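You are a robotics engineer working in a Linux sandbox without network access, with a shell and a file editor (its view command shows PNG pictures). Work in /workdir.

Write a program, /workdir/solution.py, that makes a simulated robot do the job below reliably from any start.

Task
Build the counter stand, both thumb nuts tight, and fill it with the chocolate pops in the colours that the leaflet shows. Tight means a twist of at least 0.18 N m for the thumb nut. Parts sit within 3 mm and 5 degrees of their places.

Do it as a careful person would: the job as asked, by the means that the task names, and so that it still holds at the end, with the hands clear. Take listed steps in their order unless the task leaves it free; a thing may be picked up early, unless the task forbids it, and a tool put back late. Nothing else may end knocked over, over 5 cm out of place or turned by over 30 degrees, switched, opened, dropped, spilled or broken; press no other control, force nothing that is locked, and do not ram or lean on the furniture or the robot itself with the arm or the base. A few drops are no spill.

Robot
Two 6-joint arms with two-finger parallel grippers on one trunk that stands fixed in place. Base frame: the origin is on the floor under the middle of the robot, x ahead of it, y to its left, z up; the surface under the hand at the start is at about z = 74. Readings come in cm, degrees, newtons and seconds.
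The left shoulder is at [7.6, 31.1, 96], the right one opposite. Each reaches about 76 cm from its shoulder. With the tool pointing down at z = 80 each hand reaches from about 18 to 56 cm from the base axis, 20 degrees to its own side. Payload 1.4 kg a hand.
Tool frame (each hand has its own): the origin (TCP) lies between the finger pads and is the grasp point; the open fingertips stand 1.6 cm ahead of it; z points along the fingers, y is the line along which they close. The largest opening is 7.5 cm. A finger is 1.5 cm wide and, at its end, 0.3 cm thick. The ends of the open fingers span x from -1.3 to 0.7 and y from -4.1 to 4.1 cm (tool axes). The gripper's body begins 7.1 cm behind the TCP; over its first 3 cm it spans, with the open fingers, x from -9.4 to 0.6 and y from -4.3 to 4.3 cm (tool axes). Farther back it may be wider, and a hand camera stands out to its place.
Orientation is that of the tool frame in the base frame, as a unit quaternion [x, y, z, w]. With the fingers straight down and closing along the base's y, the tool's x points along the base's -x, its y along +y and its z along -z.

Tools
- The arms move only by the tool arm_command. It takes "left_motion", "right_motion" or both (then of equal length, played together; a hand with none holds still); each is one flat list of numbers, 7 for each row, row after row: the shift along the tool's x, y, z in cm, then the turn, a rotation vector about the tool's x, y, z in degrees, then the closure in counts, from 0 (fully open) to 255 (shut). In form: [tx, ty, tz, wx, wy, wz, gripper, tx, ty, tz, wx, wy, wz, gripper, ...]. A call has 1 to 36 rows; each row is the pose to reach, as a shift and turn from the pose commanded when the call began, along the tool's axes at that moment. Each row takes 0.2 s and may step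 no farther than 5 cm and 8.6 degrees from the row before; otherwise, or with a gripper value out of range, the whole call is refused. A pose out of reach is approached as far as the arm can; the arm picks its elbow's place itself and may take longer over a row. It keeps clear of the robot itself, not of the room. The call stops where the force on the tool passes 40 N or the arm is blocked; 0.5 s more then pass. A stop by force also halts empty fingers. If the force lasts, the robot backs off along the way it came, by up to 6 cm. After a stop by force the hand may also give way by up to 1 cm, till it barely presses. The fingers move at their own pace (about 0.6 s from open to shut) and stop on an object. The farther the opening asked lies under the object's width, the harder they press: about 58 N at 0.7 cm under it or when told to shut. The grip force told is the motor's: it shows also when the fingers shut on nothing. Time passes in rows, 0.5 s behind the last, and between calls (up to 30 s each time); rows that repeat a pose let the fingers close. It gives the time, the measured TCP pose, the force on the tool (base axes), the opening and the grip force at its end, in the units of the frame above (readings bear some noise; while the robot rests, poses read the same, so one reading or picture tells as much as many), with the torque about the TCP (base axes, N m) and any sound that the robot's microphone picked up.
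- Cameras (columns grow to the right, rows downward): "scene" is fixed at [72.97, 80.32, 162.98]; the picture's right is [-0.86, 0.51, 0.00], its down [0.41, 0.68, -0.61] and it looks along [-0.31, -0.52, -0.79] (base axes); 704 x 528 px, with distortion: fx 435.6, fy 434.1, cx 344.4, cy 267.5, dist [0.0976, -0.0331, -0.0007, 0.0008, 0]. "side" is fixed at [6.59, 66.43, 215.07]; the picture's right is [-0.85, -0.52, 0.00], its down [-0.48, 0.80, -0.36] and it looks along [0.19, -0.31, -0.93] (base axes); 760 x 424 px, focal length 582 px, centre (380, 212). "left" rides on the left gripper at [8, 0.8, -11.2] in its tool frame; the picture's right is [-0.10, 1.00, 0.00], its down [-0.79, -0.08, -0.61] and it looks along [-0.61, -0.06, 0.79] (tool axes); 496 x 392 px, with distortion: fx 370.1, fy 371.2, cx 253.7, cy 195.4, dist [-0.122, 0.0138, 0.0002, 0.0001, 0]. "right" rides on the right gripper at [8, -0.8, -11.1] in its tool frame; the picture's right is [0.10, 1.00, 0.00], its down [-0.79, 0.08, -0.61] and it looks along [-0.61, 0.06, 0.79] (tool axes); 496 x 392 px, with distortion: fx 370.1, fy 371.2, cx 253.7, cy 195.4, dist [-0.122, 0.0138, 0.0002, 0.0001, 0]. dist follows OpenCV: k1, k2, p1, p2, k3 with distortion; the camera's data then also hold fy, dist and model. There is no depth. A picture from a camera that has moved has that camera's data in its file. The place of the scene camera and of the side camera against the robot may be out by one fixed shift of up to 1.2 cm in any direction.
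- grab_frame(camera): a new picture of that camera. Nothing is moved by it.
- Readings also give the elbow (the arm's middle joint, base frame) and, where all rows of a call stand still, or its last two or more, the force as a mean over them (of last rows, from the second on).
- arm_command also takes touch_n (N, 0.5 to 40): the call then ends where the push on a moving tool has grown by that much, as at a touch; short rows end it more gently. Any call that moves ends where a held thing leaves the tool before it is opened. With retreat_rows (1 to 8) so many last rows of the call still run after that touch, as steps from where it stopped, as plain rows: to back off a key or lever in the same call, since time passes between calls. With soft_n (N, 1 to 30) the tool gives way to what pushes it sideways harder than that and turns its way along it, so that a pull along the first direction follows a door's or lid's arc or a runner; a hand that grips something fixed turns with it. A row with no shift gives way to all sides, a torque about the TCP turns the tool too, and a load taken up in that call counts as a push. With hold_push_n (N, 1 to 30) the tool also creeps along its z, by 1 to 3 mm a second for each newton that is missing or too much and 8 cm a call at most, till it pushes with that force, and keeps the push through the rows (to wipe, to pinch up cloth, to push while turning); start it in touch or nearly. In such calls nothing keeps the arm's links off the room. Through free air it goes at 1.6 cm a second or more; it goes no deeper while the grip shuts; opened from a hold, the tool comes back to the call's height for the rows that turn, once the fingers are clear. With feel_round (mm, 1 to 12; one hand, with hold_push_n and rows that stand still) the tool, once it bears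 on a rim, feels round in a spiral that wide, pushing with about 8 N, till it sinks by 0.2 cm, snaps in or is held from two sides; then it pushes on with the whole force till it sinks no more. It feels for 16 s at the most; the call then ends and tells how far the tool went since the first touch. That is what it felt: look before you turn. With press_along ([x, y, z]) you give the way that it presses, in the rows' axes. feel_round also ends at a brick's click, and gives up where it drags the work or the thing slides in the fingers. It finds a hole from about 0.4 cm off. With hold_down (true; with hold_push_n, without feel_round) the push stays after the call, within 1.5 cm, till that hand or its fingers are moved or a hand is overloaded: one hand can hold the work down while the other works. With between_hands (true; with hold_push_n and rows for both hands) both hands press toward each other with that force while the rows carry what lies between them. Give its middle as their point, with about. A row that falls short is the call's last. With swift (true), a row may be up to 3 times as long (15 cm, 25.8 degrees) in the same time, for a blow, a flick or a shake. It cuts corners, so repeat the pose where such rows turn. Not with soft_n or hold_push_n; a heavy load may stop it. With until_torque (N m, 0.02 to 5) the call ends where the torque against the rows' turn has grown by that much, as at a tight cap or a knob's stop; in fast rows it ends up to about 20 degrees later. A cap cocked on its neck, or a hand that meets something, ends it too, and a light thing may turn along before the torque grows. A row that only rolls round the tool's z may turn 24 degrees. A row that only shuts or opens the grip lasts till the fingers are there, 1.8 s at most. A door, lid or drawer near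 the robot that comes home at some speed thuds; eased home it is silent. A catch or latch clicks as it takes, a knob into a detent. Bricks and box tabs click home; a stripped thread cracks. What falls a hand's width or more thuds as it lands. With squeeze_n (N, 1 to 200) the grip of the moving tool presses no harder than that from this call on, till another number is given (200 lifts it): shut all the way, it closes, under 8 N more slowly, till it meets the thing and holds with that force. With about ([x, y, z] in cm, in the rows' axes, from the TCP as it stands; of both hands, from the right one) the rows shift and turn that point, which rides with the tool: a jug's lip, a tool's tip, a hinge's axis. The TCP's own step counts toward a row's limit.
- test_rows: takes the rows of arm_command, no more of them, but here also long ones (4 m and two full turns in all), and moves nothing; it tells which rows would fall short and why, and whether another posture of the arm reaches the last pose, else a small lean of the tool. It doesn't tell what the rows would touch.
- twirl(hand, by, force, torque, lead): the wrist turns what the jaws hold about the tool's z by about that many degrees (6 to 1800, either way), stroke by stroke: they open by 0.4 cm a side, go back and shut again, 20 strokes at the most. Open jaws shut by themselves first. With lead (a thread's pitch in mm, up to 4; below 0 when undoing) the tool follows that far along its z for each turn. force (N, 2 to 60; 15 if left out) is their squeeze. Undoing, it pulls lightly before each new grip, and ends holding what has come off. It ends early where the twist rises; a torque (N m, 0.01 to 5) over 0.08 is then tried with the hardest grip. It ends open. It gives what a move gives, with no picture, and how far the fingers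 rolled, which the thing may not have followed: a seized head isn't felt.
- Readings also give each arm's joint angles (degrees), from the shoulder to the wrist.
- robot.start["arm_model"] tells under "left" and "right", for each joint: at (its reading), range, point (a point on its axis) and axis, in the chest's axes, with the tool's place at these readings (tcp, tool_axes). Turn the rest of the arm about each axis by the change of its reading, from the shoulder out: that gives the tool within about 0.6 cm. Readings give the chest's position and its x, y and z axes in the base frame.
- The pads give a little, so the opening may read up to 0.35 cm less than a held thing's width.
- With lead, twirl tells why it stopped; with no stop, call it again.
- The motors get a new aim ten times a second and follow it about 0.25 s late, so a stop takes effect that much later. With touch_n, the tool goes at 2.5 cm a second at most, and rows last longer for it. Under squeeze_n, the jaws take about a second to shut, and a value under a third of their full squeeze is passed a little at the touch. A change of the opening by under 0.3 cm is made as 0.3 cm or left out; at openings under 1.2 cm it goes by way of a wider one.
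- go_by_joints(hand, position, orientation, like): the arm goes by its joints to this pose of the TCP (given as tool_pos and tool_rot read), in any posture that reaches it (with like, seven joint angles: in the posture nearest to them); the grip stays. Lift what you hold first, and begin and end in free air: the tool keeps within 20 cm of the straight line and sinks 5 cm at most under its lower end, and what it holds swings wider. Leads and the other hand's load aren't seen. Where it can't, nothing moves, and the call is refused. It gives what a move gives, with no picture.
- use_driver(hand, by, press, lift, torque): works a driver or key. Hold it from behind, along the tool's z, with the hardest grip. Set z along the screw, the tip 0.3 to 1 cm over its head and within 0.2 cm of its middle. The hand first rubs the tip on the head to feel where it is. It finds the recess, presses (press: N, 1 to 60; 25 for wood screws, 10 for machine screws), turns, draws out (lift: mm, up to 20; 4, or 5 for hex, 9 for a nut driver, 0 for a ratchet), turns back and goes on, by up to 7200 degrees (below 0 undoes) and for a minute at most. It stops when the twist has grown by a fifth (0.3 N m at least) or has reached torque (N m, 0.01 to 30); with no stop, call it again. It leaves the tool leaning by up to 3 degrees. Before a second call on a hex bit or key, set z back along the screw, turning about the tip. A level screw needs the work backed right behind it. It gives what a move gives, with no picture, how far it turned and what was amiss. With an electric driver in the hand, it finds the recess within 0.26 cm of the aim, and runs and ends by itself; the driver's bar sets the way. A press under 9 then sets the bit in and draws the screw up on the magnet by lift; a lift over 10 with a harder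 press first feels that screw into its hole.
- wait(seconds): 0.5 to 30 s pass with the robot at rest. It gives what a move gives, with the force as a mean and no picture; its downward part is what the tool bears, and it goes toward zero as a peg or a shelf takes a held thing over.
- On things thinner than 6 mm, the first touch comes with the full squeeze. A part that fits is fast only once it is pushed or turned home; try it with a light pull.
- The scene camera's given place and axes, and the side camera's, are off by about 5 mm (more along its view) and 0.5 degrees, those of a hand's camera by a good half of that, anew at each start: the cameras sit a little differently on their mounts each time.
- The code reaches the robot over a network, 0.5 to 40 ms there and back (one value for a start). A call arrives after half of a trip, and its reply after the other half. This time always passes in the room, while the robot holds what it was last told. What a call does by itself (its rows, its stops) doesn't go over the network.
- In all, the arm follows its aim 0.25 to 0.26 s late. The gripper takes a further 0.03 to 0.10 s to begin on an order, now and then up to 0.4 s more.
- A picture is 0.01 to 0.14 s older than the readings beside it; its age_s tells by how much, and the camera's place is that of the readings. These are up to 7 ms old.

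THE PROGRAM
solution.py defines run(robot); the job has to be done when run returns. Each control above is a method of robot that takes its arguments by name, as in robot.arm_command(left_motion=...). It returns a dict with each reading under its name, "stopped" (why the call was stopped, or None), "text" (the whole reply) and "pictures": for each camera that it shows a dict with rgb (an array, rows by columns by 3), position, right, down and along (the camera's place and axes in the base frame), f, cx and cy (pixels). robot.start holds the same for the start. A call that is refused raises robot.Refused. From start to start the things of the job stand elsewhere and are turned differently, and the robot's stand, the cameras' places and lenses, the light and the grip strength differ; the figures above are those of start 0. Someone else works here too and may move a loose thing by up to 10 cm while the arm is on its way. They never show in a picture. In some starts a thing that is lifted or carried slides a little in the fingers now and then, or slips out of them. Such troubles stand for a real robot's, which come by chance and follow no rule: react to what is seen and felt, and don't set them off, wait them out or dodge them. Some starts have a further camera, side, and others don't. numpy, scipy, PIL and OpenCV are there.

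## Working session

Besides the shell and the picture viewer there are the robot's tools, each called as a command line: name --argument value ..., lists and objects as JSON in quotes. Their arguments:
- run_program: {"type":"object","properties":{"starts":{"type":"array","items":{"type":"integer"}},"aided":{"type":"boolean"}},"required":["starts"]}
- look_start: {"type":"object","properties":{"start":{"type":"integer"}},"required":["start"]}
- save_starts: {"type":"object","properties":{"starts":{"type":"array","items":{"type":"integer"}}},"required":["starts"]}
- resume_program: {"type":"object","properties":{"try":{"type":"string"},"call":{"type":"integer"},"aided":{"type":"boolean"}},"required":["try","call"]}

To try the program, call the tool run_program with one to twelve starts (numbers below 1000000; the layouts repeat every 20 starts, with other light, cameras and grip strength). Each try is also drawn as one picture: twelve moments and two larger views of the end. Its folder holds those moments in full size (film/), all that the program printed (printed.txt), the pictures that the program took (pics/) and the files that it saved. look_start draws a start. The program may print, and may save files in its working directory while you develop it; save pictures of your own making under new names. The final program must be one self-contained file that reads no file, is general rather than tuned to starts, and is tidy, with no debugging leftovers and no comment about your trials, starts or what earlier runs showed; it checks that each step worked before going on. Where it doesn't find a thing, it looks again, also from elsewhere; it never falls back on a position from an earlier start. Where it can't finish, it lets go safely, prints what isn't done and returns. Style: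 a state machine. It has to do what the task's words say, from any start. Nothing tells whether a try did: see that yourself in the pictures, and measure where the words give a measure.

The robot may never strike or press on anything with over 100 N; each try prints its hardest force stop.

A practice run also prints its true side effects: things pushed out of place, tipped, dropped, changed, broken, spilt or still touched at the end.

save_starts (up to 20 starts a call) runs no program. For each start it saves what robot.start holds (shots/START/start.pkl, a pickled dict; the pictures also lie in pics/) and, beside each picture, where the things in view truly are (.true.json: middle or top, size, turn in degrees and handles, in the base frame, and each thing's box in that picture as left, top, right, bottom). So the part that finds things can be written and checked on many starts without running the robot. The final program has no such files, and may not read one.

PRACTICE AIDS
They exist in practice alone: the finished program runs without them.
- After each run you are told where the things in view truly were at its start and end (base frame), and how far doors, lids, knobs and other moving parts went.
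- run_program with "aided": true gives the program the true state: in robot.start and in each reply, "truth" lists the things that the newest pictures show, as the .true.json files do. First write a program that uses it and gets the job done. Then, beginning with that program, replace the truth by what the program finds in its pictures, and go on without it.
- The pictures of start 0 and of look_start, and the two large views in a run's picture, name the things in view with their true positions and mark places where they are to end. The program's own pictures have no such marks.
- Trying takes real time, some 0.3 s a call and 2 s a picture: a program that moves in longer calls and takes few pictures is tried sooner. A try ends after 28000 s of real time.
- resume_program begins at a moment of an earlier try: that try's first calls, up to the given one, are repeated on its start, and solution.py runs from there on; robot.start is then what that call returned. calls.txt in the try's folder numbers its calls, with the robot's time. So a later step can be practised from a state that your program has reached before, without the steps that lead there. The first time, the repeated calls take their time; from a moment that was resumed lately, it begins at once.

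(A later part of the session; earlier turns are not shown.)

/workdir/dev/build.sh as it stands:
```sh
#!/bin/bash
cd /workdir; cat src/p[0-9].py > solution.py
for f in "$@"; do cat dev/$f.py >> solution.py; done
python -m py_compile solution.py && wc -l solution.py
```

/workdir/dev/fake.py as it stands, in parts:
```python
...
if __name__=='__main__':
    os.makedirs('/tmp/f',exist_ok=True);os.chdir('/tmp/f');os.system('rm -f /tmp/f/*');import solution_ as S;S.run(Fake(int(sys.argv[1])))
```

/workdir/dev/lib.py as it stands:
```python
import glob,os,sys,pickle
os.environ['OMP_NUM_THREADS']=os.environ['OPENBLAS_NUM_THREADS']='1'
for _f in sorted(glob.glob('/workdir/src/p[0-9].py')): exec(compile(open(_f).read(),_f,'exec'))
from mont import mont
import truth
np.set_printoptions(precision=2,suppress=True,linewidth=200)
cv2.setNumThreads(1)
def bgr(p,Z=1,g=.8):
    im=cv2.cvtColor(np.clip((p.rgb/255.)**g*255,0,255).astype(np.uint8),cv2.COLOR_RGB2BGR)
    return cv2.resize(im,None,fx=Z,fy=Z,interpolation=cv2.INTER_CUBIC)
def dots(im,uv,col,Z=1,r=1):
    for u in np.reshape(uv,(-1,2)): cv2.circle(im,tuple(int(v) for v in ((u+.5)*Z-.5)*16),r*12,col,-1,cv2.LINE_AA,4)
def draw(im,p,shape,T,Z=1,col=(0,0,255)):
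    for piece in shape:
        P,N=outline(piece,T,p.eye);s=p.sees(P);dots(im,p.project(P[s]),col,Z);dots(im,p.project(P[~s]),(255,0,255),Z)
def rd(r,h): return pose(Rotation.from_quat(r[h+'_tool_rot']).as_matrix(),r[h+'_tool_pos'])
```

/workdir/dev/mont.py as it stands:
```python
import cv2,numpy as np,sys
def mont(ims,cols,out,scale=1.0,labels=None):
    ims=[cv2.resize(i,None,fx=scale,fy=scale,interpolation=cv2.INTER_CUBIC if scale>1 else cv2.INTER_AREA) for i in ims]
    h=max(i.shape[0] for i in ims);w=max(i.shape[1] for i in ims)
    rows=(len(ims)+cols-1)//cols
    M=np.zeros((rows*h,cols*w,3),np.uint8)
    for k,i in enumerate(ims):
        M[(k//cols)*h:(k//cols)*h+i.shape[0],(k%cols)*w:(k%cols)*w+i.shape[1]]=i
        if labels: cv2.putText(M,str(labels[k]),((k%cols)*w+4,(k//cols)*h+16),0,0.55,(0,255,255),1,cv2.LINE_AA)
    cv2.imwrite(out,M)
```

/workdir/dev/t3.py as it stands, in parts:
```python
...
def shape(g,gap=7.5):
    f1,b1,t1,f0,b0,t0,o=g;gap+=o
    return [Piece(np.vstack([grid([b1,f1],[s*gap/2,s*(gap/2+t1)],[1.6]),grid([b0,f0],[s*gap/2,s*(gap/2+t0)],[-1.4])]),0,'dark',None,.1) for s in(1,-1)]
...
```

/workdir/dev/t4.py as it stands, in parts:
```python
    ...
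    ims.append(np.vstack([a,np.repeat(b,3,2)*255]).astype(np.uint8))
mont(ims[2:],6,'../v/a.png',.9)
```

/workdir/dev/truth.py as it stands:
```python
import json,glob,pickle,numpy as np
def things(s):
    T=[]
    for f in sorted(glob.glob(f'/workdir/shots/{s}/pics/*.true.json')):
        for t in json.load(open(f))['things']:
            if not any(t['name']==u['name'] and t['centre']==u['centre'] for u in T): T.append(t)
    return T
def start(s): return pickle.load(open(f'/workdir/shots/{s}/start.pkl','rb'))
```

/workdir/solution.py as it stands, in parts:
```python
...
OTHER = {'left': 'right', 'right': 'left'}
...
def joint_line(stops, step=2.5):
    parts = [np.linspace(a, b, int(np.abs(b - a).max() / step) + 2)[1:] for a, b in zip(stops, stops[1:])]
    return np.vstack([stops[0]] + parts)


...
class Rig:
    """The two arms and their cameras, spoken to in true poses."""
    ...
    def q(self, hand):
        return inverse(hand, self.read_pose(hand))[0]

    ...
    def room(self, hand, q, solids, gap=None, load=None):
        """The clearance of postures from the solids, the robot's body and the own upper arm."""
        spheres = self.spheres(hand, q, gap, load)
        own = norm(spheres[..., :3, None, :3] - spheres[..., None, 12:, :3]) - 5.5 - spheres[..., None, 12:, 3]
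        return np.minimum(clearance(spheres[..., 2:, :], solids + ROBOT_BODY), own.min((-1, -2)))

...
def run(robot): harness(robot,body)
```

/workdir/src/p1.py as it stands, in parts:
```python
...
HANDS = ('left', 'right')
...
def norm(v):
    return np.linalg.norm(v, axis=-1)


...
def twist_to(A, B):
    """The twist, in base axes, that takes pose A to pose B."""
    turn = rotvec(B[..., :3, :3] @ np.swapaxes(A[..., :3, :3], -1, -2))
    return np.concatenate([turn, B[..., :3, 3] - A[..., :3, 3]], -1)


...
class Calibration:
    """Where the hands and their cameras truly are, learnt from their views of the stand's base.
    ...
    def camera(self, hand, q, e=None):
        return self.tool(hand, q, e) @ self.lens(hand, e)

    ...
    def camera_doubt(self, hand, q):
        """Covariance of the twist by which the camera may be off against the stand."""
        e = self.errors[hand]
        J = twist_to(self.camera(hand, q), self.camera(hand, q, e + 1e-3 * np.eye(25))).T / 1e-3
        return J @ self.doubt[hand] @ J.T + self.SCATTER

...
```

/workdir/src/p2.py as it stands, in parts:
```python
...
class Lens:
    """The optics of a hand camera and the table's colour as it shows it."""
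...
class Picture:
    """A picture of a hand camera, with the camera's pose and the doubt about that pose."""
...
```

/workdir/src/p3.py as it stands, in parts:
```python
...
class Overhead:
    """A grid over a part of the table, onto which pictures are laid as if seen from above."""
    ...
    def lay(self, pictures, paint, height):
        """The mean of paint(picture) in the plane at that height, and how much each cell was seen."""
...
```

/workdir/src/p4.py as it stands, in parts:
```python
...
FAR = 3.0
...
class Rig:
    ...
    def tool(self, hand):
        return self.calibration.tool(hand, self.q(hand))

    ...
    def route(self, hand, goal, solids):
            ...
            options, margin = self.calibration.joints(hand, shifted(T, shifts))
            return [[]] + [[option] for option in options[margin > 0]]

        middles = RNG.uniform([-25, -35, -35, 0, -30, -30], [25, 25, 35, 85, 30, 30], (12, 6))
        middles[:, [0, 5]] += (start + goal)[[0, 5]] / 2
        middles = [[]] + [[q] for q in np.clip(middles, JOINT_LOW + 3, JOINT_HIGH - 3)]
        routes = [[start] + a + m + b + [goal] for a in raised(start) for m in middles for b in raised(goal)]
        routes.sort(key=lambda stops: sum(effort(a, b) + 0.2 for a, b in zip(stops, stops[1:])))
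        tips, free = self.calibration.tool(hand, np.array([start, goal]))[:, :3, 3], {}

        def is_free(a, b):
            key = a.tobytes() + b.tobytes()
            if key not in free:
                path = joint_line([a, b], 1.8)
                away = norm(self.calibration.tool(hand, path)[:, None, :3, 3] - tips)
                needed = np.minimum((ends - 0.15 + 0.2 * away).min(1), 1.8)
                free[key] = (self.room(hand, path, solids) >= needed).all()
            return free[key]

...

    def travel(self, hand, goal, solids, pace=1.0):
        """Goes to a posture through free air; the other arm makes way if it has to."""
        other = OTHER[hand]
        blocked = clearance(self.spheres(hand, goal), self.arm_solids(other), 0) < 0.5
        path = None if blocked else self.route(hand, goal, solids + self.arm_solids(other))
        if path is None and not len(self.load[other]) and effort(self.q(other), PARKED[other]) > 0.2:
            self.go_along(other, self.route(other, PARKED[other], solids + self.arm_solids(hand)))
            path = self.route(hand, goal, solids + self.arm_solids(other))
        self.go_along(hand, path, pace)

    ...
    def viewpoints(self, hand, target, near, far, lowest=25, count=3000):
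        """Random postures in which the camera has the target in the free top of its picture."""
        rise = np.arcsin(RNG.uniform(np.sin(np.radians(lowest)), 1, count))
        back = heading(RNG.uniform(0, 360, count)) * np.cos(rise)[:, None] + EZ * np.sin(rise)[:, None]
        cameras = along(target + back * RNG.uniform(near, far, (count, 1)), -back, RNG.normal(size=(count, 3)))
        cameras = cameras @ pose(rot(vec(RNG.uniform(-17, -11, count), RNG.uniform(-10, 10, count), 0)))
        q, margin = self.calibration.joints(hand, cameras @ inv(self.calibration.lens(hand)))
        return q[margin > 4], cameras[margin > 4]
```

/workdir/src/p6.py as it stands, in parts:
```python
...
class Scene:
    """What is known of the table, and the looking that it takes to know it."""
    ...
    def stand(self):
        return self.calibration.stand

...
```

run_program --starts '[5,9,11]' --aided true

```text
start 5: the program ran to its end; ended at 100 s after 59 calls; force stops 0; side effects: none; picture: runs/007_start5/film.png
truly, at the start (base frame, cm): stand base middle [44.0, 40.0, 78.7], turned -90.0 degrees; stand shelf middle [28.5, 28.2, 76.4], turned -89.0 degrees; wooden pillar middle [56.1, 41.0, 76.5], turned 168.0 degrees; wooden pillar middle [54.0, 28.3, 76.5], turned 164.0 degrees; milk chocolate pop middle [58.4, 55.9, 74.9], turned -69.0 degrees; white chocolate pop middle [26.6, 9.2, 74.9], turned 10.0 degrees; ruby chocolate pop middle [29.9, -2.6, 74.9], turned 138.0 degrees; milk chocolate pop middle [35.7, 61.3, 74.9], turned -62.0 degrees; white chocolate pop middle [26.1, 75.5, 74.9], turned 160.0 degrees; ruby chocolate pop middle [45.9, -7.7, 74.9], turned 36.0 degrees; milk chocolate pop middle [26.4, 64.8, 74.9], turned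 -22.0 degrees; white chocolate pop middle [30.9, 86.6, 74.9], turned 93.0 degrees; ruby chocolate pop middle [59.2, 25.3, 74.9], turned -2.0 degrees; thumb nut middle [46.7, 86.2, 74.8], turned 7.0 degrees; thumb nut middle [40.8, 16.2, 74.8], turned 82.0 degrees; drying block middle [41.5, 7.5, 75.3], turned -90.0 degrees
truly, at the end (base frame, cm): stand base middle [44.0, 40.0, 78.7], turned -90.0 degrees; stand shelf middle [28.5, 28.2, 76.4], turned -89.0 degrees; wooden pillar middle [56.1, 41.0, 76.5], turned 168.0 degrees; wooden pillar middle [54.0, 28.3, 76.5], turned 164.0 degrees; milk chocolate pop middle [58.4, 55.9, 74.9], turned -69.0 degrees; white chocolate pop middle [26.6, 9.2, 74.9], turned 10.0 degrees; ruby chocolate pop middle [29.9, -2.6, 74.9], turned 138.0 degrees; milk chocolate pop middle [35.7, 61.3, 74.9], turned -62.0 degrees; white chocolate pop middle [26.1, 75.5, 74.9], turned 160.0 degrees; ruby chocolate pop middle [45.9, -7.7, 74.9], turned 36.0 degrees; milk chocolate pop middle [26.4, 64.8, 74.9], turned -22.0 degrees; white chocolate pop middle [30.9, 86.6, 74.9], turned 93.0 degrees; ruby chocolate pop middle [59.2, 25.3, 74.9], turned -2.0 degrees; thumb nut middle [46.7, 86.2, 74.8], turned 7.0 degrees; thumb nut middle [40.8, 16.2, 74.8], turned 82.0 degrees; drying block middle [41.5, 7.5, 75.3], turned -90.0 degrees
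23 pictures [array([45.38, 40.14,  0.37])]

start 9: the program ran to its end; ended at 41 s after 25 calls; force stops 0; side effects: none; picture: runs/007_start9/film.png
truly, at the start (base frame, cm): stand base middle [55.0, 13.2, 78.7], turned -92.0 degrees; stand shelf middle [42.9, 14.8, 76.6], turned -88.0 degrees; wooden pillar middle [69.6, 25.0, 76.5], turned -121.0 degrees; wooden pillar middle [48.8, -30.2, 76.5], turned -160.0 degrees; milk chocolate pop middle [73.8, 49.1, 74.9], turned -167.0 degrees; white chocolate pop middle [70.3, -9.7, 74.9], turned -137.0 degrees; ruby chocolate pop middle [40.5, -31.9, 74.9], turned -179.0 degrees; milk chocolate pop middle [54.7, 34.8, 74.9], turned -65.0 degrees; white chocolate pop middle [58.9, 62.0, 74.9], turned 16.0 degrees; ruby chocolate pop middle [68.5, 12.3, 74.9], turned 85.0 degrees; milk chocolate pop middle [44.3, 37.9, 74.9], turned -157.0 degrees; white chocolate pop middle [51.7, 50.1, 79.1], turned -35.0 degrees; ruby chocolate pop middle [36.5, -4.4, 74.9], turned -8.0 degrees; thumb nut middle [37.7, 34.1, 74.8], turned -36.0 degrees; thumb nut middle [48.9, -8.0, 74.8], turned -141.0 degrees; drying block middle [51.5, -17.5, 75.3], turned -90.0 degrees
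truly, at the end (base frame, cm): stand base middle [55.0, 13.2, 78.7], turned -92.0 degrees; stand shelf middle [42.9, 14.8, 76.6], turned -88.0 degrees; wooden pillar middle [69.6, 25.0, 76.5], turned -121.0 degrees; wooden pillar middle [48.8, -30.2, 76.5], turned -160.0 degrees; milk chocolate pop middle [73.8, 49.1, 74.9], turned -167.0 degrees; white chocolate pop middle [70.3, -9.7, 74.9], turned -137.0 degrees; ruby chocolate pop middle [40.5, -31.9, 74.9], turned -179.0 degrees; milk chocolate pop middle [54.7, 34.8, 74.9], turned -65.0 degrees; white chocolate pop middle [58.9, 62.0, 74.9], turned 16.0 degrees; ruby chocolate pop middle [68.5, 12.3, 74.9], turned 85.0 degrees; milk chocolate pop middle [44.3, 37.9, 74.9], turned -157.0 degrees; white chocolate pop middle [51.7, 50.1, 79.1], turned -35.0 degrees; ruby chocolate pop middle [36.5, -4.4, 74.9], turned -8.0 degrees; thumb nut middle [37.7, 34.1, 74.8], turned -36.0 degrees; thumb nut middle [48.9, -8.0, 74.8], turned -141.0 degrees; shelf rest middle [42.9, 14.8, 74.6], turned -88.0 degrees
, line 1118, in body
    for h in HANDS: sc.calibrate(h)
                    ~~~~~~~~~~~~^^^
  File "solution.py", line 1038, in calibrate
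    self.pictures.append(self.look_from(hand, postures, merits, self.unexplored()))
                         ~~~~~~~~~~~~~~^^^^^^^^^^^^^^^^^^^^^^^^^^^^^^^^^^^^^^^^^^^
  File "solution.py", line 986, in look_from
    self.rig.travel(hand, posture, solids)
    ~~~~~~~~~~~~~~~^^^^^^^^^^^^^^^^^^^^^^^
  File "solution.py", line 910, in travel
    self.go_along(hand, path, pace)
    ~~~~~~~~~~~~~^^^^^^^^^^^^^^^^^^
  File "solution.py", line 914, in go_along
    raise Setback('no free way for the %s arm' % hand)
<run_path>.Setback: no free way for the right arm

start 11: the program ran to its end; ended at 62 s after 32 calls; force stops 0; side effects: none; picture: runs/007_start11/film.png
truly, at the start (base frame, cm): stand base middle [37.8, 32.0, 78.7], turned 90.0 degrees; stand shelf middle [25.6, 36.5, 76.6], turned -89.0 degrees; wooden pillar middle [54.4, 49.3, 76.5], turned 22.0 degrees; wooden pillar middle [53.3, -8.0, 76.5], turned 9.0 degrees; milk chocolate pop middle [68.9, 56.9, 74.9], turned -149.0 degrees; white chocolate pop middle [20.9, 13.5, 74.7], turned 92.0 degrees; ruby chocolate pop middle [52.1, 22.0, 74.9], turned 69.0 degrees; milk chocolate pop middle [54.8, 37.3, 74.9], turned -54.0 degrees; white chocolate pop middle [57.5, 72.5, 74.9], turned -173.0 degrees; ruby chocolate pop middle [40.8, -4.5, 74.9], turned -88.0 degrees; milk chocolate pop middle [23.8, 58.7, 74.9], turned 50.0 degrees; white chocolate pop middle [46.5, 78.0, 74.9], turned -135.0 degrees; ruby chocolate pop middle [53.5, 8.5, 74.9], turned -107.0 degrees; thumb nut middle [66.1, 67.6, 74.8], turned 139.0 degrees; thumb nut middle [24.2, -9.9, 74.8], turned -50.0 degrees; shelf rest middle [25.6, 36.5, 74.6], turned -89.0 degrees
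truly, at the end (base frame, cm): stand base middle [37.8, 32.0, 78.7], turned 90.0 degrees; stand shelf middle [25.6, 36.5, 76.6], turned -89.0 degrees; wooden pillar middle [54.4, 49.3, 76.5], turned 22.0 degrees; wooden pillar middle [53.3, -8.0, 76.5], turned 9.0 degrees; milk chocolate pop middle [68.9, 56.9, 74.9], turned -149.0 degrees; white chocolate pop middle [20.9, 13.5, 74.7], turned 92.0 degrees; ruby chocolate pop middle [52.1, 22.0, 74.9], turned 69.0 degrees; milk chocolate pop middle [54.8, 37.3, 74.9], turned -54.0 degrees; white chocolate pop middle [57.5, 72.5, 74.9], turned -173.0 degrees; ruby chocolate pop middle [40.8, -4.5, 74.9], turned -88.0 degrees; milk chocolate pop middle [23.8, 58.7, 74.9], turned 50.0 degrees; white chocolate pop middle [46.5, 78.0, 74.9], turned -135.0 degrees; ruby chocolate pop middle [53.5, 8.5, 74.9], turned -107.0 degrees; thumb nut middle [66.1, 67.6, 74.8], turned 139.0 degrees; thumb nut middle [24.2, -9.9, 74.8], turned -50.0 degrees; drying block middle [42.4, 3.5, 75.3], turned -93.0 degrees
, line 1118, in body
    for h in HANDS: sc.calibrate(h)
                    ~~~~~~~~~~~~^^^
  File "solution.py", line 1038, in calibrate
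    self.pictures.append(self.look_from(hand, postures, merits, self.unexplored()))
                         ~~~~~~~~~~~~~~^^^^^^^^^^^^^^^^^^^^^^^^^^^^^^^^^^^^^^^^^^^
  File "solution.py", line 986, in look_from
    self.rig.travel(hand, posture, solids)
    ~~~~~~~~~~~~~~~^^^^^^^^^^^^^^^^^^^^^^^
  File "solution.py", line 910, in travel
    self.go_along(hand, path, pace)
    ~~~~~~~~~~~~~^^^^^^^^^^^^^^^^^^
  File "solution.py", line 914, in go_along
    raise Setback('no free way for the %s arm' % hand)
<run_path>.Setback: no free way for the right arm
```

```bash
cd /workdir/dev; cat > replay.py <<'E'
from lib import *
class Diverged(BaseException): pass
class Replay:
    Refused=RuntimeError
    def __init__(s,run,strict=True): s.L=pickle.load(open('/workdir/runs/%s/log.pkl'%run,'rb'));s.start=s.L[0][2];s.i=0;s.strict=strict
    def __getattr__(s,name):
        def call(**k):
            s.i+=1
            if s.i>=len(s.L): raise Diverged('end of log')
            n,k0,r=s.L[s.i]
            if n!=name or set(k)!=set(k0) or s.strict and any(np.shape(k[a])!=np.shape(k0[a]) or (not isinstance(k[a],str) and not np.allclose(k[a],k0[a],atol=.02)) for a in k): raise Diverged('call %d differs'%s.i)
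            r=dict(r)
            if r.get('pictures'): r['pictures']={c:{**p,'rgb':cv2.imdecode(p['rgb'],1)} for c,p in r['pictures'].items()}
            return r
        return call
def load(run,edit=None):
    import types
    src=open('/workdir/runs/%s/solution.py'%run).read()
    if edit: src=edit(src)
    m=types.ModuleType('sol');sys.modules['sol']=m;exec(compile(src,'/workdir/runs/%s/solution.py'%run,'exec'),m.__dict__)
    os.makedirs('/tmp/f',exist_ok=True);os.chdir('/tmp/f');os.system('rm -f /tmp/f/*');return m
E
cat > t6.py <<'E'
from replay import *
for run in('007_start9','007_start11'):
    m=load(run);r0=m.Rig.route
    def route(s,h,goal,solids):
        p=r0(s,h,goal,solids)
        if p is None:
            print(run,h,s.q(h),goal,'ends',s.room(h,np.array([s.q(h),goal]),solids),'other',s.q(OTHER[h]))
            L=joint_line([s.q(h),goal],8);print(s.room(h,L,solids),s.room(h,L,solids[:2]),s.room(h,L,[]))
        return p
    m.Rig.route=route;m.run(Replay(run))
E
python t6.py | grep -v '^ \|^,\|^sol' | cut -c1-250; grep -c . ../runs/007_start5/dbg.txt; head -20 ../runs/007_start5/dbg.txt
```

```text
007_start9 right [  70.76   45.98  -38.66   65.4   -49.51 -100.12] [  69.6    13.95   35.95   -5.12  -49.65 -106.46] ends [3.   1.96] other [ 29.19  28.75  14.88  54.33 -66.77 -68.21]
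[3.   3.   3.   3.   2.6  2.18 1.86 1.64 1.53 1.58 1.96] [3.   3.   3.   3.   2.6  2.18 1.86 1.64 1.53 1.58 1.96] [3.   3.   3.   3.   2.6  2.18 1.86 1.64 1.53 1.58 1.96]
007_start9 right [  70.69   45.92  -38.61   65.34  -49.49 -100.22] [  69.6    13.95   35.95   -5.12  -49.65 -106.46] ends [3.   1.96] other [ 55.11 -24.9   15.07  64.85  -0.34  -0.22]
[3.   3.   3.   3.   2.59 2.17 1.85 1.64 1.53 1.58 1.96] [3.   3.   3.   3.   2.59 2.17 1.85 1.64 1.53 1.58 1.96] [3.   3.   3.   3.   2.59 2.17 1.85 1.64 1.53 1.58 1.96]

007_start11 right [  83.61   10.91   36.41  -15.18  -36.99 -112.45] [  73.34   33.91   -9.17   32.22  -26.01 -101.45] ends [1.65 2.7 ] other [ 54.17 -24.38  14.13  65.09   0.47   0.01]
[1.65 1.11 1.09 1.31 1.65 2.11 2.7 ] [1.65 1.11 1.09 1.31 1.65 2.11 2.7 ] [1.65 1.11 1.09 1.31 1.65 2.11 2.7 ]
le "/workdir/runs/007_start11/solution.py", line 1038, in calibrate

30
[2 1s] cam left reach 20 116 164 [ 0.01  0.01 -0.03 -0.23 -0.01  0.37]
[5 3s] cam right reach 20 106 164 [ 0.13  0.05 -0.16 -0.02  0.31  0.11]
[8 6s] match 0.60 [42.5 39.5] -2.00
[10 8s] match 0.82 [41.  39.5] -2.00
[10 8s] cam left reach 22 282 331 [ 0.23 -3.72  1.37 -3.06 -0.25 -0.6 ]
[12 14s] cam left reach 22 276 311 [-0.58  0.33 -0.6   0.4   0.5  -0.37]
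[14 16s] cam left reach 17 219 257 [ 0.74 -0.34  0.27  0.05  0.25 -0.12]
[16 24s] cam left reach 13 154 196 [ 0.05  0.09 -0.04 -0.23  0.21 -0.19]
[18 26s] cam left reach 11 303 325 [-0.32  0.32  0.06  0.17  0.1  -0.2 ]
[21 32s] cam left reach 12 307 315 [-0.22 -0.61  0.01 -0.22  0.05  0.04]
[24 45s] cam right reach 22 276 299 [-0.64 -0.25 -0.06 -0.48  0.22  0.4 ]
[26 50s] cam right reach 22 317 358 [ 0.21 -0.15  0.45 -0.07 -0.34  0.16]
[28 52s] cam right reach 12 281 322 [-0.02 -0.07 -0.01  0.08  0.13 -0.07]
[30 54s] cam right reach 10 276 317 [ 0.12 -0.03 -0.04  0.04  0.03  0.08]
[32 56s] cam right reach 8 303 348 [ 0.14  0.01 -0.04 -0.04  0.02  0.09]
[34 58s] cam right reach 10 322 326 [-0.14 -0.24 -0.01 -0.11 -0.09 -0.19]
[34 58s] sweep
[36 61s] cam left reach 11 0 0 [-0.  0.  0.  0.  0.  0.]
[38 64s] cam left reach 12 0 0 [0. 0. 0. 0. 0. 0.]
[40 68s] cam left reach 12 0 0 [-0. -0.  0.  0.  0.  0.]
```

```bash
cd /workdir/src; python - <<'E'
s=open('p4.py').read()
a=s.index("        def is_free(a, b):");b=s.index("    def travel(")
s=s[:a]+'''        def spare(a, b):
            """The least clearance on a leg, apart from what is owed to the tightness of the ends."""
            key = a.tobytes() + b.tobytes()
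            if key not in known:
                path = joint_line([a, b], 1.8)
                room = self.room(hand, path, solids)
                away = norm(self.calibration.tool(hand, path)[:, None, :3, 3] - tips)
                known[key] = room[room < (ends - 0.15 + 0.2 * away).min(1)].min(initial=FAR)
            return known[key]

        for needed in (1.8, 0.7):
            for stops in routes:
                if all(spare(a, b) > needed for a, b in zip(stops, stops[1:])):
                    return joint_line(stops)
        return None

'''+s[b:]
s=s.replace("        tips, free = self.calibration","        tips, known = self.calibration")
s=s.replace("        return q[margin > 4], cameras[margin > 4]","        easy = (margin > 4) & (np.abs(q[:, 0]) < 78)\n        return q[easy], cameras[easy]")
open('p4.py','w').write(s)
E
cd ../dev; ./build.sh dbg x6; cat > sv.py <<'E'
from lib import *
class G: pass
def survey(run):
    d=pickle.load(open(glob.glob('/workdir/runs/%s/survey.pkl'%run)[0],'rb'));c=Calibration();c.errors,c.doubt,c.places,c.finger_sights=d['errors'],d['doubt'],d['places'],d['fs'];c.sights=[c.Sight(*s) for s in d['sights']]
    g=G();g.calibration=c;g.lenses={}
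    for h in HANDS: g.lenses[h]=l=Lens.__new__(Lens);l.__dict__=d['lens'][h]
    sc=Scene(g)
    for p in d['pics']:
        P=Picture(cv2.imdecode(p['rgb'],1),g.lenses[p['hand']],p['hand'],p['q'],p['gap'],p['camera'],p['doubt']);P.blockers=p['blockers'];P.on_stand=p['on_stand'];sc.pictures.append(P)
        if P.on_stand is not None: P.camera=c.stand@P.on_stand
        else: P.camera,P.doubt=c.camera(P.hand,P.q),c.camera_doubt(P.hand,P.q)
    sc.truth=d['truth'];return sc
E
python - <<'E'
from sv import *
sc=survey('007_start5');c=sc.calibration;print(c.errors)
for s in c.sights: print(s.hand,twist_to(c.camera(s.hand,s.q),c.stand@s.camera))
V=Overhead([15,-30],[85,105],.1);a,s=V.lay(sc.pictures,lambda p:p.rgb[...,::-1].astype(np.float32),1.5)
cv2.imwrite('../v/a.png',np.vstack([np.clip(a*1.3,0,255),np.repeat(np.clip(s*50,0,255)[::2,:,None],3,2)]).astype(np.uint8))
E
```

```text
1129 solution.py
{'left': array([ 0.09, -0.08,  0.34, -3.1 , -0.59, -3.11,  0.01,  0.01,  0.02,  0.02,  0.17, -0.68,  0.48,  0.33, -0.04,  0.07, -0.11, -0.05,  0.07,  0.13, -0.1 ,  0.02, -0.25, -0.  ,  0.4 ]), 'right': array([-0.05, -0.11, -0.22, -3.47,  0.91, -1.38,  0.01, -0.01,  0.04,  0.03, -0.53, -0.26, -0.27, -0.33,  0.04,  0.18, -0.08,  0.02,  0.  ,  0.16, -0.2 , -0.12, -0.01,  0.32,  0.13])}
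left [-0.12  0.24 -0.08  0.23  0.05  0.09]
left [-0.35  0.26 -0.23  0.14 -0.12 -0.01]
left [ 0.34 -0.03  0.16  0.02 -0.07  0.07]
left [ 0.11 -0.11 -0.02 -0.02  0.01 -0.04]
left [-0.02  0.43  0.02  0.3  -0.03 -0.15]
left [-0.01 -0.34  0.07 -0.11  0.03 -0.07]
right [ 0.01 -0.02  0.05  0.04  0.02 -0.06]
right [-0.1   0.03 -0.03 -0.06 -0.02  0.1 ]
right [-0.05  0.03  0.09  0.05  0.05 -0.03]
right [ 0.06  0.08 -0.04  0.11 -0.02  0.04]
right [ 0.08  0.11 -0.06 -0.04  0.03  0.16]
right [-0.01 -0.33 -0.01 -0.14 -0.04 -0.19]
left [ 0.15 -0.43  0.08 -0.38 -0.08  0.03]
```

View /workdir/v/a.png

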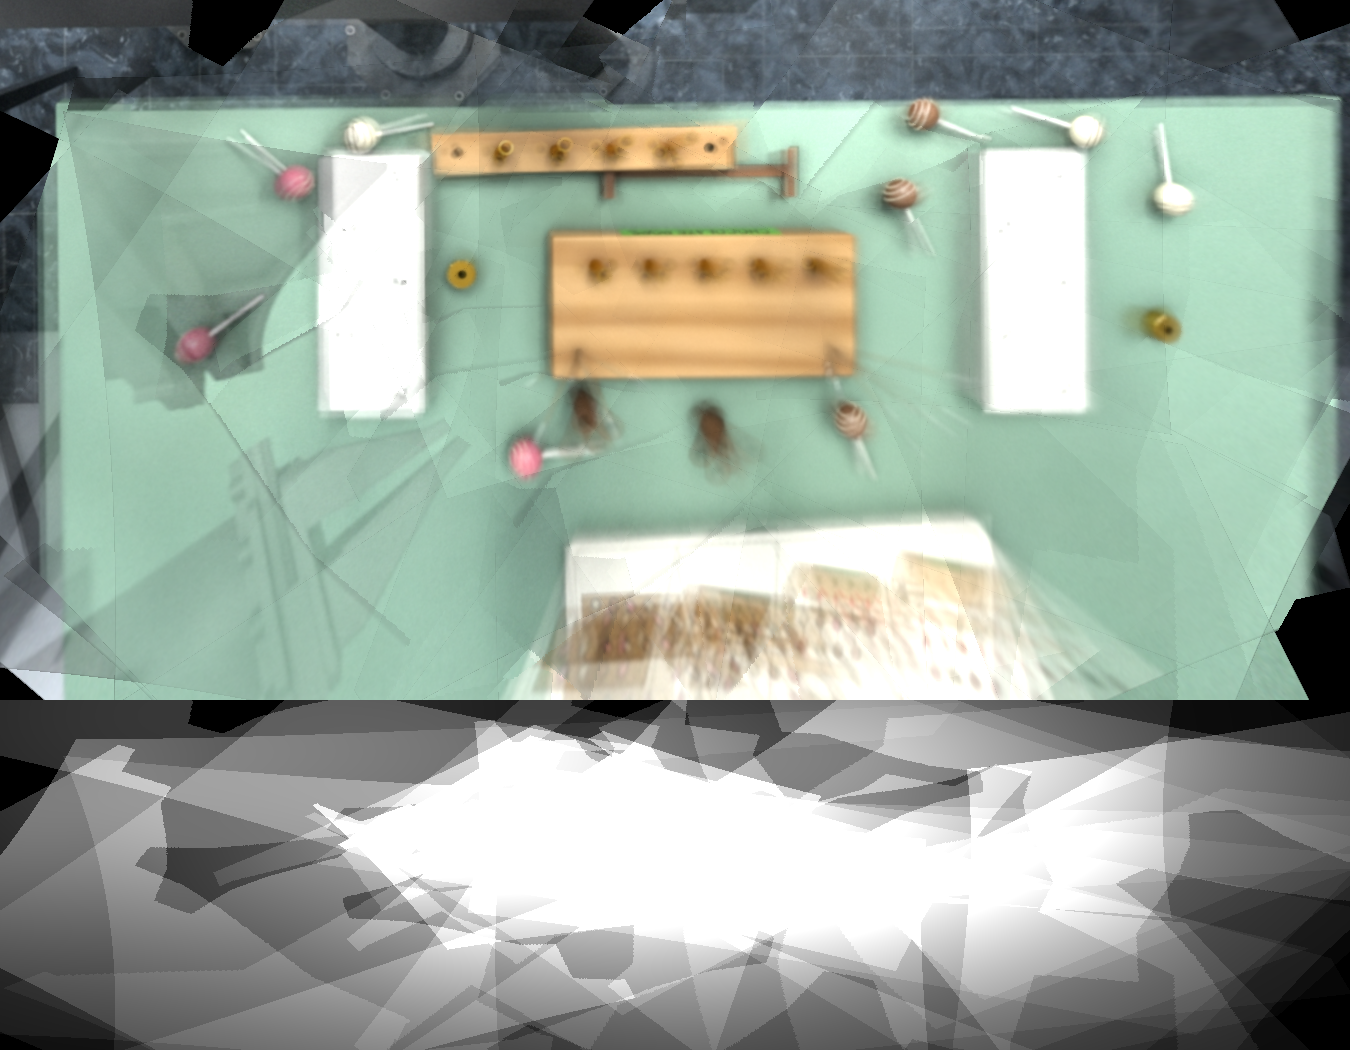

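```bash
cd /workdir; ls; wc -l src/* dev/*; cat src/p1.py
```

```text
__pycache__
dev
pics
runs
shots
solution.py
src
start0
v
   273 src/p1.py
   307 src/p2.py
    82 src/p3.py
   277 src/p4.py
   132 src/p6.py
     4 dev/build.sh
  4001 dev/cal.pkl
    27 dev/cam0.py
     7 dev/col.py
    38 dev/dbg.py
    18 dev/err1.py
    42 dev/err2.py
    15 dev/fake.py
    66 dev/fit0.py
    26 dev/geo1.py
    42 dev/geo2.py
    21 dev/grip1.py
    19 dev/grip2.py
    45 dev/kin.py
    16 dev/lib.py
    10 dev/mont.py
    20 dev/plat.py
    21 dev/replay.py
  1129 dev/solution_.py
    12 dev/sv.py
    17 dev/t1.py
    20 dev/t2.py
    24 dev/t3.py
    16 dev/t4.py
     9 dev/t5.py
    10 dev/t6.py
     8 dev/truth.py
    15 dev/x1.py
    20 dev/x2.py
    27 dev/x3.py
    24 dev/x4.py
    20 dev/x5.py
    20 dev/x6.py
    51 dev/xlib.py
    11 dev/zoom.py
  6942 total
"""Builds the chocolate pop stand and fills it as its leaflet shows.

Lengths are in cm and angles in degrees. A pose is a 4 x 4 matrix in the robot's base frame; a
twist is a rotation vector followed by a shift. The job itself is the state machine in class Job.
"""
from collections import namedtuple
from functools import cached_property, lru_cache

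import cv2
import numpy as np
from scipy import ndimage
from scipy.spatial.transform import Rotation

TABLE = 74.0
HANDS = ('left', 'right')
OTHER = {'left': 'right', 'right': 'left'}
EX, EY, EZ = np.eye(3)
RNG = np.random.default_rng(0)


class Setback(Exception):
    """A step did not work out; the state machine looks again and tries anew."""


# ------------------------------------------------------------------------------------ geometry

def norm(v):
    return np.linalg.norm(v, axis=-1)


def unit(v):
    v = np.asarray(v, float)
    return v / (norm(v)[..., None] + 1e-12)


def vec(*columns):
    return np.stack(np.broadcast_arrays(*columns), -1).astype(float)


def grid(*axes):
    return np.stack(np.meshgrid(*axes, indexing='ij'), -1).reshape(-1, len(axes)).astype(float)


def heading(angle):
    return vec(np.cos(np.radians(angle)), np.sin(np.radians(angle)), 0)


def bearing(v):
    return np.degrees(np.arctan2(v[..., 1], v[..., 0]))


def angle_between(a, b):
    return np.degrees(np.arccos(np.clip((unit(a) * unit(b)).sum(-1), -1, 1)))


def rot(v):
    v = np.asarray(v, float)
    return Rotation.from_rotvec(v.reshape(-1, 3), degrees=True).as_matrix().reshape(v.shape + (3,))


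def rotvec(R):
    return Rotation.from_matrix(R.reshape(-1, 3, 3)).as_rotvec(degrees=True).reshape(R.shape[:-1])


def pose(R=np.eye(3), p=(0, 0, 0)):
    R, p = np.asarray(R, float), np.asarray(p, float)
    T = np.zeros(np.broadcast_shapes(R.shape[:-2], p.shape[:-1]) + (4, 4))
    T[..., :3, :3], T[..., :3, 3], T[..., 3, 3] = R, p, 1
    return T


def flat(x, y, yaw=0.0, z=TABLE):
    return pose(rot(vec(0, 0, yaw)), vec(x, y, z))


def along(p, z, x=(0.6, 0.64, 0.48)):
    """The pose at p with the given z axis and its x axis as near to x as can be."""
    z = unit(z)
    y = unit(np.cross(z, x))
    return pose(np.stack(np.broadcast_arrays(np.cross(y, z), y, z), -1), p)


def inv(T):
    R = np.swapaxes(T[..., :3, :3], -1, -2)
    return pose(R, -(R @ T[..., :3, 3:])[..., 0])


def apply(T, points):
    """Points (n x 3) given in the frame of each pose of T, in the outer frame."""
    points = np.asarray(points, float)
    if points.ndim == 1:
        return T[..., :3, :3] @ points + T[..., :3, 3]
    return points @ np.swapaxes(T[..., :3, :3], -1, -2) + T[..., None, :3, 3]


def shifted(T, shift):
    return pose(T[..., :3, :3], T[..., :3, 3] + shift)


def twisted(T, twist):
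    return pose(rot(twist[..., :3]) @ T[..., :3, :3], T[..., :3, 3] + twist[..., 3:])


def twist_to(A, B):
    """The twist, in base axes, that takes pose A to pose B."""
    turn = rotvec(B[..., :3, :3] @ np.swapaxes(A[..., :3, :3], -1, -2))
    return np.concatenate([turn, B[..., :3, 3] - A[..., :3, 3]], -1)


def turned(T, turn, pivot):
    """T turned by a rotation vector about a point."""
    R = rot(turn)
    return pose(R @ T[..., :3, :3], (R @ (T[..., :3, 3] - pivot)[..., None])[..., 0] + pivot)


def spread(*sigmas):
    return np.diag(np.square(np.hstack(sigmas)))


# ---------------------------------------------------------------------------------- kinematics

SIDE = {'left': 1, 'right': -1}
JOINT_AXES = np.array([EZ, EY, EY, EY, EZ, EX])
LINKS = np.array([[0, 0, 0], [2, 0, 0], [0, 0, 26.4], [24.5, 0, 6], [7.4, 0, 0], [0, 0, 0]])
FLANGE_TO_TOOL = pose([[0, 0, 1], [0, 1, 0], [-1, 0, 0]], [16.63, 0, -4.4])
JOINT_LOW = np.array([-110, -88, -76, -88, -88, -118.0])
JOINT_HIGH = np.array([110, 118, 85, 88, 88, 118.0])


def shoulder(hand):
    return np.array([6.0, 30.0 * SIDE[hand], 96.0])


def camera_mount(hand):
    side = SIDE[hand]
    return along([8.04, 0.8 * side, -11.15], [-0.609, -0.06 * side, 0.791], [-0.0985 * side, 0.995, 0])


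def joint_frames(hand, q):
    frames = [pose(p=shoulder(hand))]
    for i in range(6):
        frames.append(frames[-1] @ pose(rot(q[..., i, None] * JOINT_AXES[i]), LINKS[i]))
    return frames[1:]


def forward(hand, q):
    return joint_frames(hand, q)[-1] @ FLANGE_TO_TOOL


def inverse(hand, T):
    """Joint angles for tool poses, elbow up, and by how much the arm could stretch farther."""
    x, y, z = (T[..., :3, i] for i in range(3))
    wrist = T[..., :3, 3] - 4.4 * x - 16.63 * z - shoulder(hand)
    swing = bearing(wrist)
    out, side = heading(swing), heading(swing + 90)
    pitch = np.arctan2(-z[..., 2], (z * out).sum(-1))
    normal = out * np.sin(pitch)[..., None] + EZ * np.cos(pitch)[..., None]
    roll = np.arctan2((y * normal).sum(-1), -(x * normal).sum(-1))
    yaw = np.arcsin(np.clip((z * side).sum(-1), -1, 1))
    r = norm(wrist[..., :2]) - 2 - 7.4 * np.cos(pitch)
    h = wrist[..., 2] + 7.4 * np.sin(pitch)
    upper, fore = 26.4, np.hypot(24.5, 6)
    bend = np.arccos(np.clip((r * r + h * h - upper ** 2 - fore ** 2) / (2 * upper * fore), -1, 1))
    lift = np.arctan2(r, h) - np.arctan2(fore * np.sin(bend), upper + fore * np.cos(bend))
    elbow = bend - np.arctan2(24.5, 6)
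    nod = (pitch - lift - elbow + np.pi) % (2 * np.pi) - np.pi
    q = np.degrees(vec(np.radians(swing), lift, elbow, nod, yaw, roll))
    return q, upper + fore - np.hypot(r, h)


def leeway(q, stretch):
    """How far a posture is from its limits, in degrees; 1 cm of stretch counts as 10."""
    joints = np.minimum(q - JOINT_LOW, JOINT_HIGH - q)[..., [0, 1, 3, 4, 5]].min(-1)
    return np.minimum(np.minimum(joints, JOINT_HIGH[2] - q[..., 2]), 10 * stretch)


class Calibration:
    """Where the hands and their cameras truly are, learnt from their views of the stand's base.

    The 25 numbers of an arm: joint zeroes, sag of four joints per cm of lever, twist of the arm's
    mount, shift of the tool, twist of the camera on the tool.
    """
    MEAN = np.hstack([np.zeros(6), [0.008, 0.002, 0.04, 0.017], np.zeros(15)])
    SIGMA = np.hstack([[0.2] * 3, [2.5] * 3, [0.008, 0.006, 0.015, 0.015], [0.47] * 3, [0.63] * 3,
                       [0.08] * 3, [0.22] * 3, [0.26] * 3])
    SCATTER = spread([0.08] * 3, [0.05] * 3)
    Sight = namedtuple('Sight', 'hand q camera weight place')

    def __init__(self):
        self.errors = {hand: self.MEAN.copy() for hand in HANDS}
        self.doubt = {hand: spread(self.SIGMA) for hand in HANDS}
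        self.finger_sights = {hand: [] for hand in HANDS}
        self.sights, self.places = [], []

    @property
    def stand(self):
        return flat(*self.places[-1])

    @staticmethod
    def joint_error(hand, q, e):
        frames = joint_frames(hand, q)
        weight = apply(frames[5], [6, 0, 0])
        levers = vec(0, *[np.cross(weight - frames[j][..., :3, 3], frames[j][..., :3, :3] @ JOINT_AXES[j])[..., 2]
                          for j in range(1, 5)], 0)
        return e[..., :6] + levers * vec(0, *np.moveaxis(e[..., 6:10], -1, 0), 0)

    @staticmethod
    def mount(hand, e):
        return twisted(pose(p=shoulder(hand)), e[..., 10:16]) @ pose(p=-shoulder(hand))

    def tool(self, hand, q, e=None):
        e = self.errors[hand] if e is None else e
        return self.mount(hand, e) @ forward(hand, q + self.joint_error(hand, q, e)) @ pose(p=e[..., 16:19])

    def lens(self, hand, e=None):
        """The camera's pose in the tool's frame."""
        return twisted(camera_mount(hand), (self.errors[hand] if e is None else e)[..., 19:25])

    def camera(self, hand, q, e=None):
        return self.tool(hand, q, e) @ self.lens(hand, e)

    def joints(self, hand, T):
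        """The joint readings at which the tool truly has the poses T, and their leeway."""
        e = self.errors[hand]
        q, stretch = inverse(hand, inv(self.mount(hand, e)) @ T @ pose(p=-e[16:19]))
        q = q - self.joint_error(hand, q - e[:6], e)
        return q, leeway(q, stretch)

    def camera_doubt(self, hand, q):
        """Covariance of the twist by which the camera may be off against the stand."""
        e = self.errors[hand]
        J = twist_to(self.camera(hand, q), self.camera(hand, q, e + 1e-3 * np.eye(25))).T / 1e-3
        return J @ self.doubt[hand] @ J.T + self.SCATTER

    def add_sight(self, hand, q, camera, weight):
        """Takes in a measured camera pose with its information matrix."""
        weight = weight @ np.linalg.inv(np.eye(6) + self.SCATTER @ weight)
        self.sights.append(self.Sight(hand, q, inv(self.stand) @ camera, weight, len(self.places) - 1))
        self.solve()

    def solve(self):
        size = 50 + 3 * len(self.places)
        for _ in range(3):
            H, g = np.eye(size) / 20.0 ** 2, np.zeros(size)
            for k, hand in enumerate(HANDS):
                own, e = np.arange(25) + 25 * k, self.errors[hand]
                H[own, own] += 1 / self.SIGMA ** 2
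                g[own] += (self.MEAN - e) / self.SIGMA ** 2
                for twist, weight in self.finger_sights[hand]:
                    H[np.ix_(own[19:], own[19:])] += weight
                    g[own[19:]] += weight @ (twist - e[19:])
                sights = [s for s in self.sights if s.hand == hand]
                if not sights:
                    continue
                q, relative = np.array([s.q for s in sights]), np.array([s.camera for s in sights])
                places = np.array([self.places[s.place] for s in sights])
                model, seen = self.camera(hand, q), flat(*places.T) @ relative
                by_error = twist_to(model[:, None], self.camera(hand, q[:, None], e + 1e-3 * np.eye(25)))
                nudged = flat(*np.moveaxis(places[:, None] + 1e-3 * np.eye(3), -1, 0)) @ relative[:, None]
                slopes = np.concatenate([by_error, twist_to(nudged, seen[:, None])], 1) / 1e-3
                for s, J, miss in zip(sights, slopes, twist_to(model, seen)):
                    W = s.weight / (1 + (miss @ s.weight @ miss / 25 if len(sights) > 4 else 0))
                    at = np.hstack([own, 50 + 3 * s.place + np.arange(3)])
                    H[np.ix_(at, at)] += J @ W @ J.T
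                    g[at] += J @ W @ miss
            step = np.linalg.solve(H, g)
            self.places = list(np.array(self.places) + step[50:].reshape(-1, 3))
            for k, hand in enumerate(HANDS):
                self.errors[hand] = self.errors[hand] + step[25 * k:25 * k + 25]
        for k, hand in enumerate(HANDS):
            own = slice(25 * k, 25 * k + 25)
            self.doubt[hand] = np.linalg.inv(H[own, own])
```

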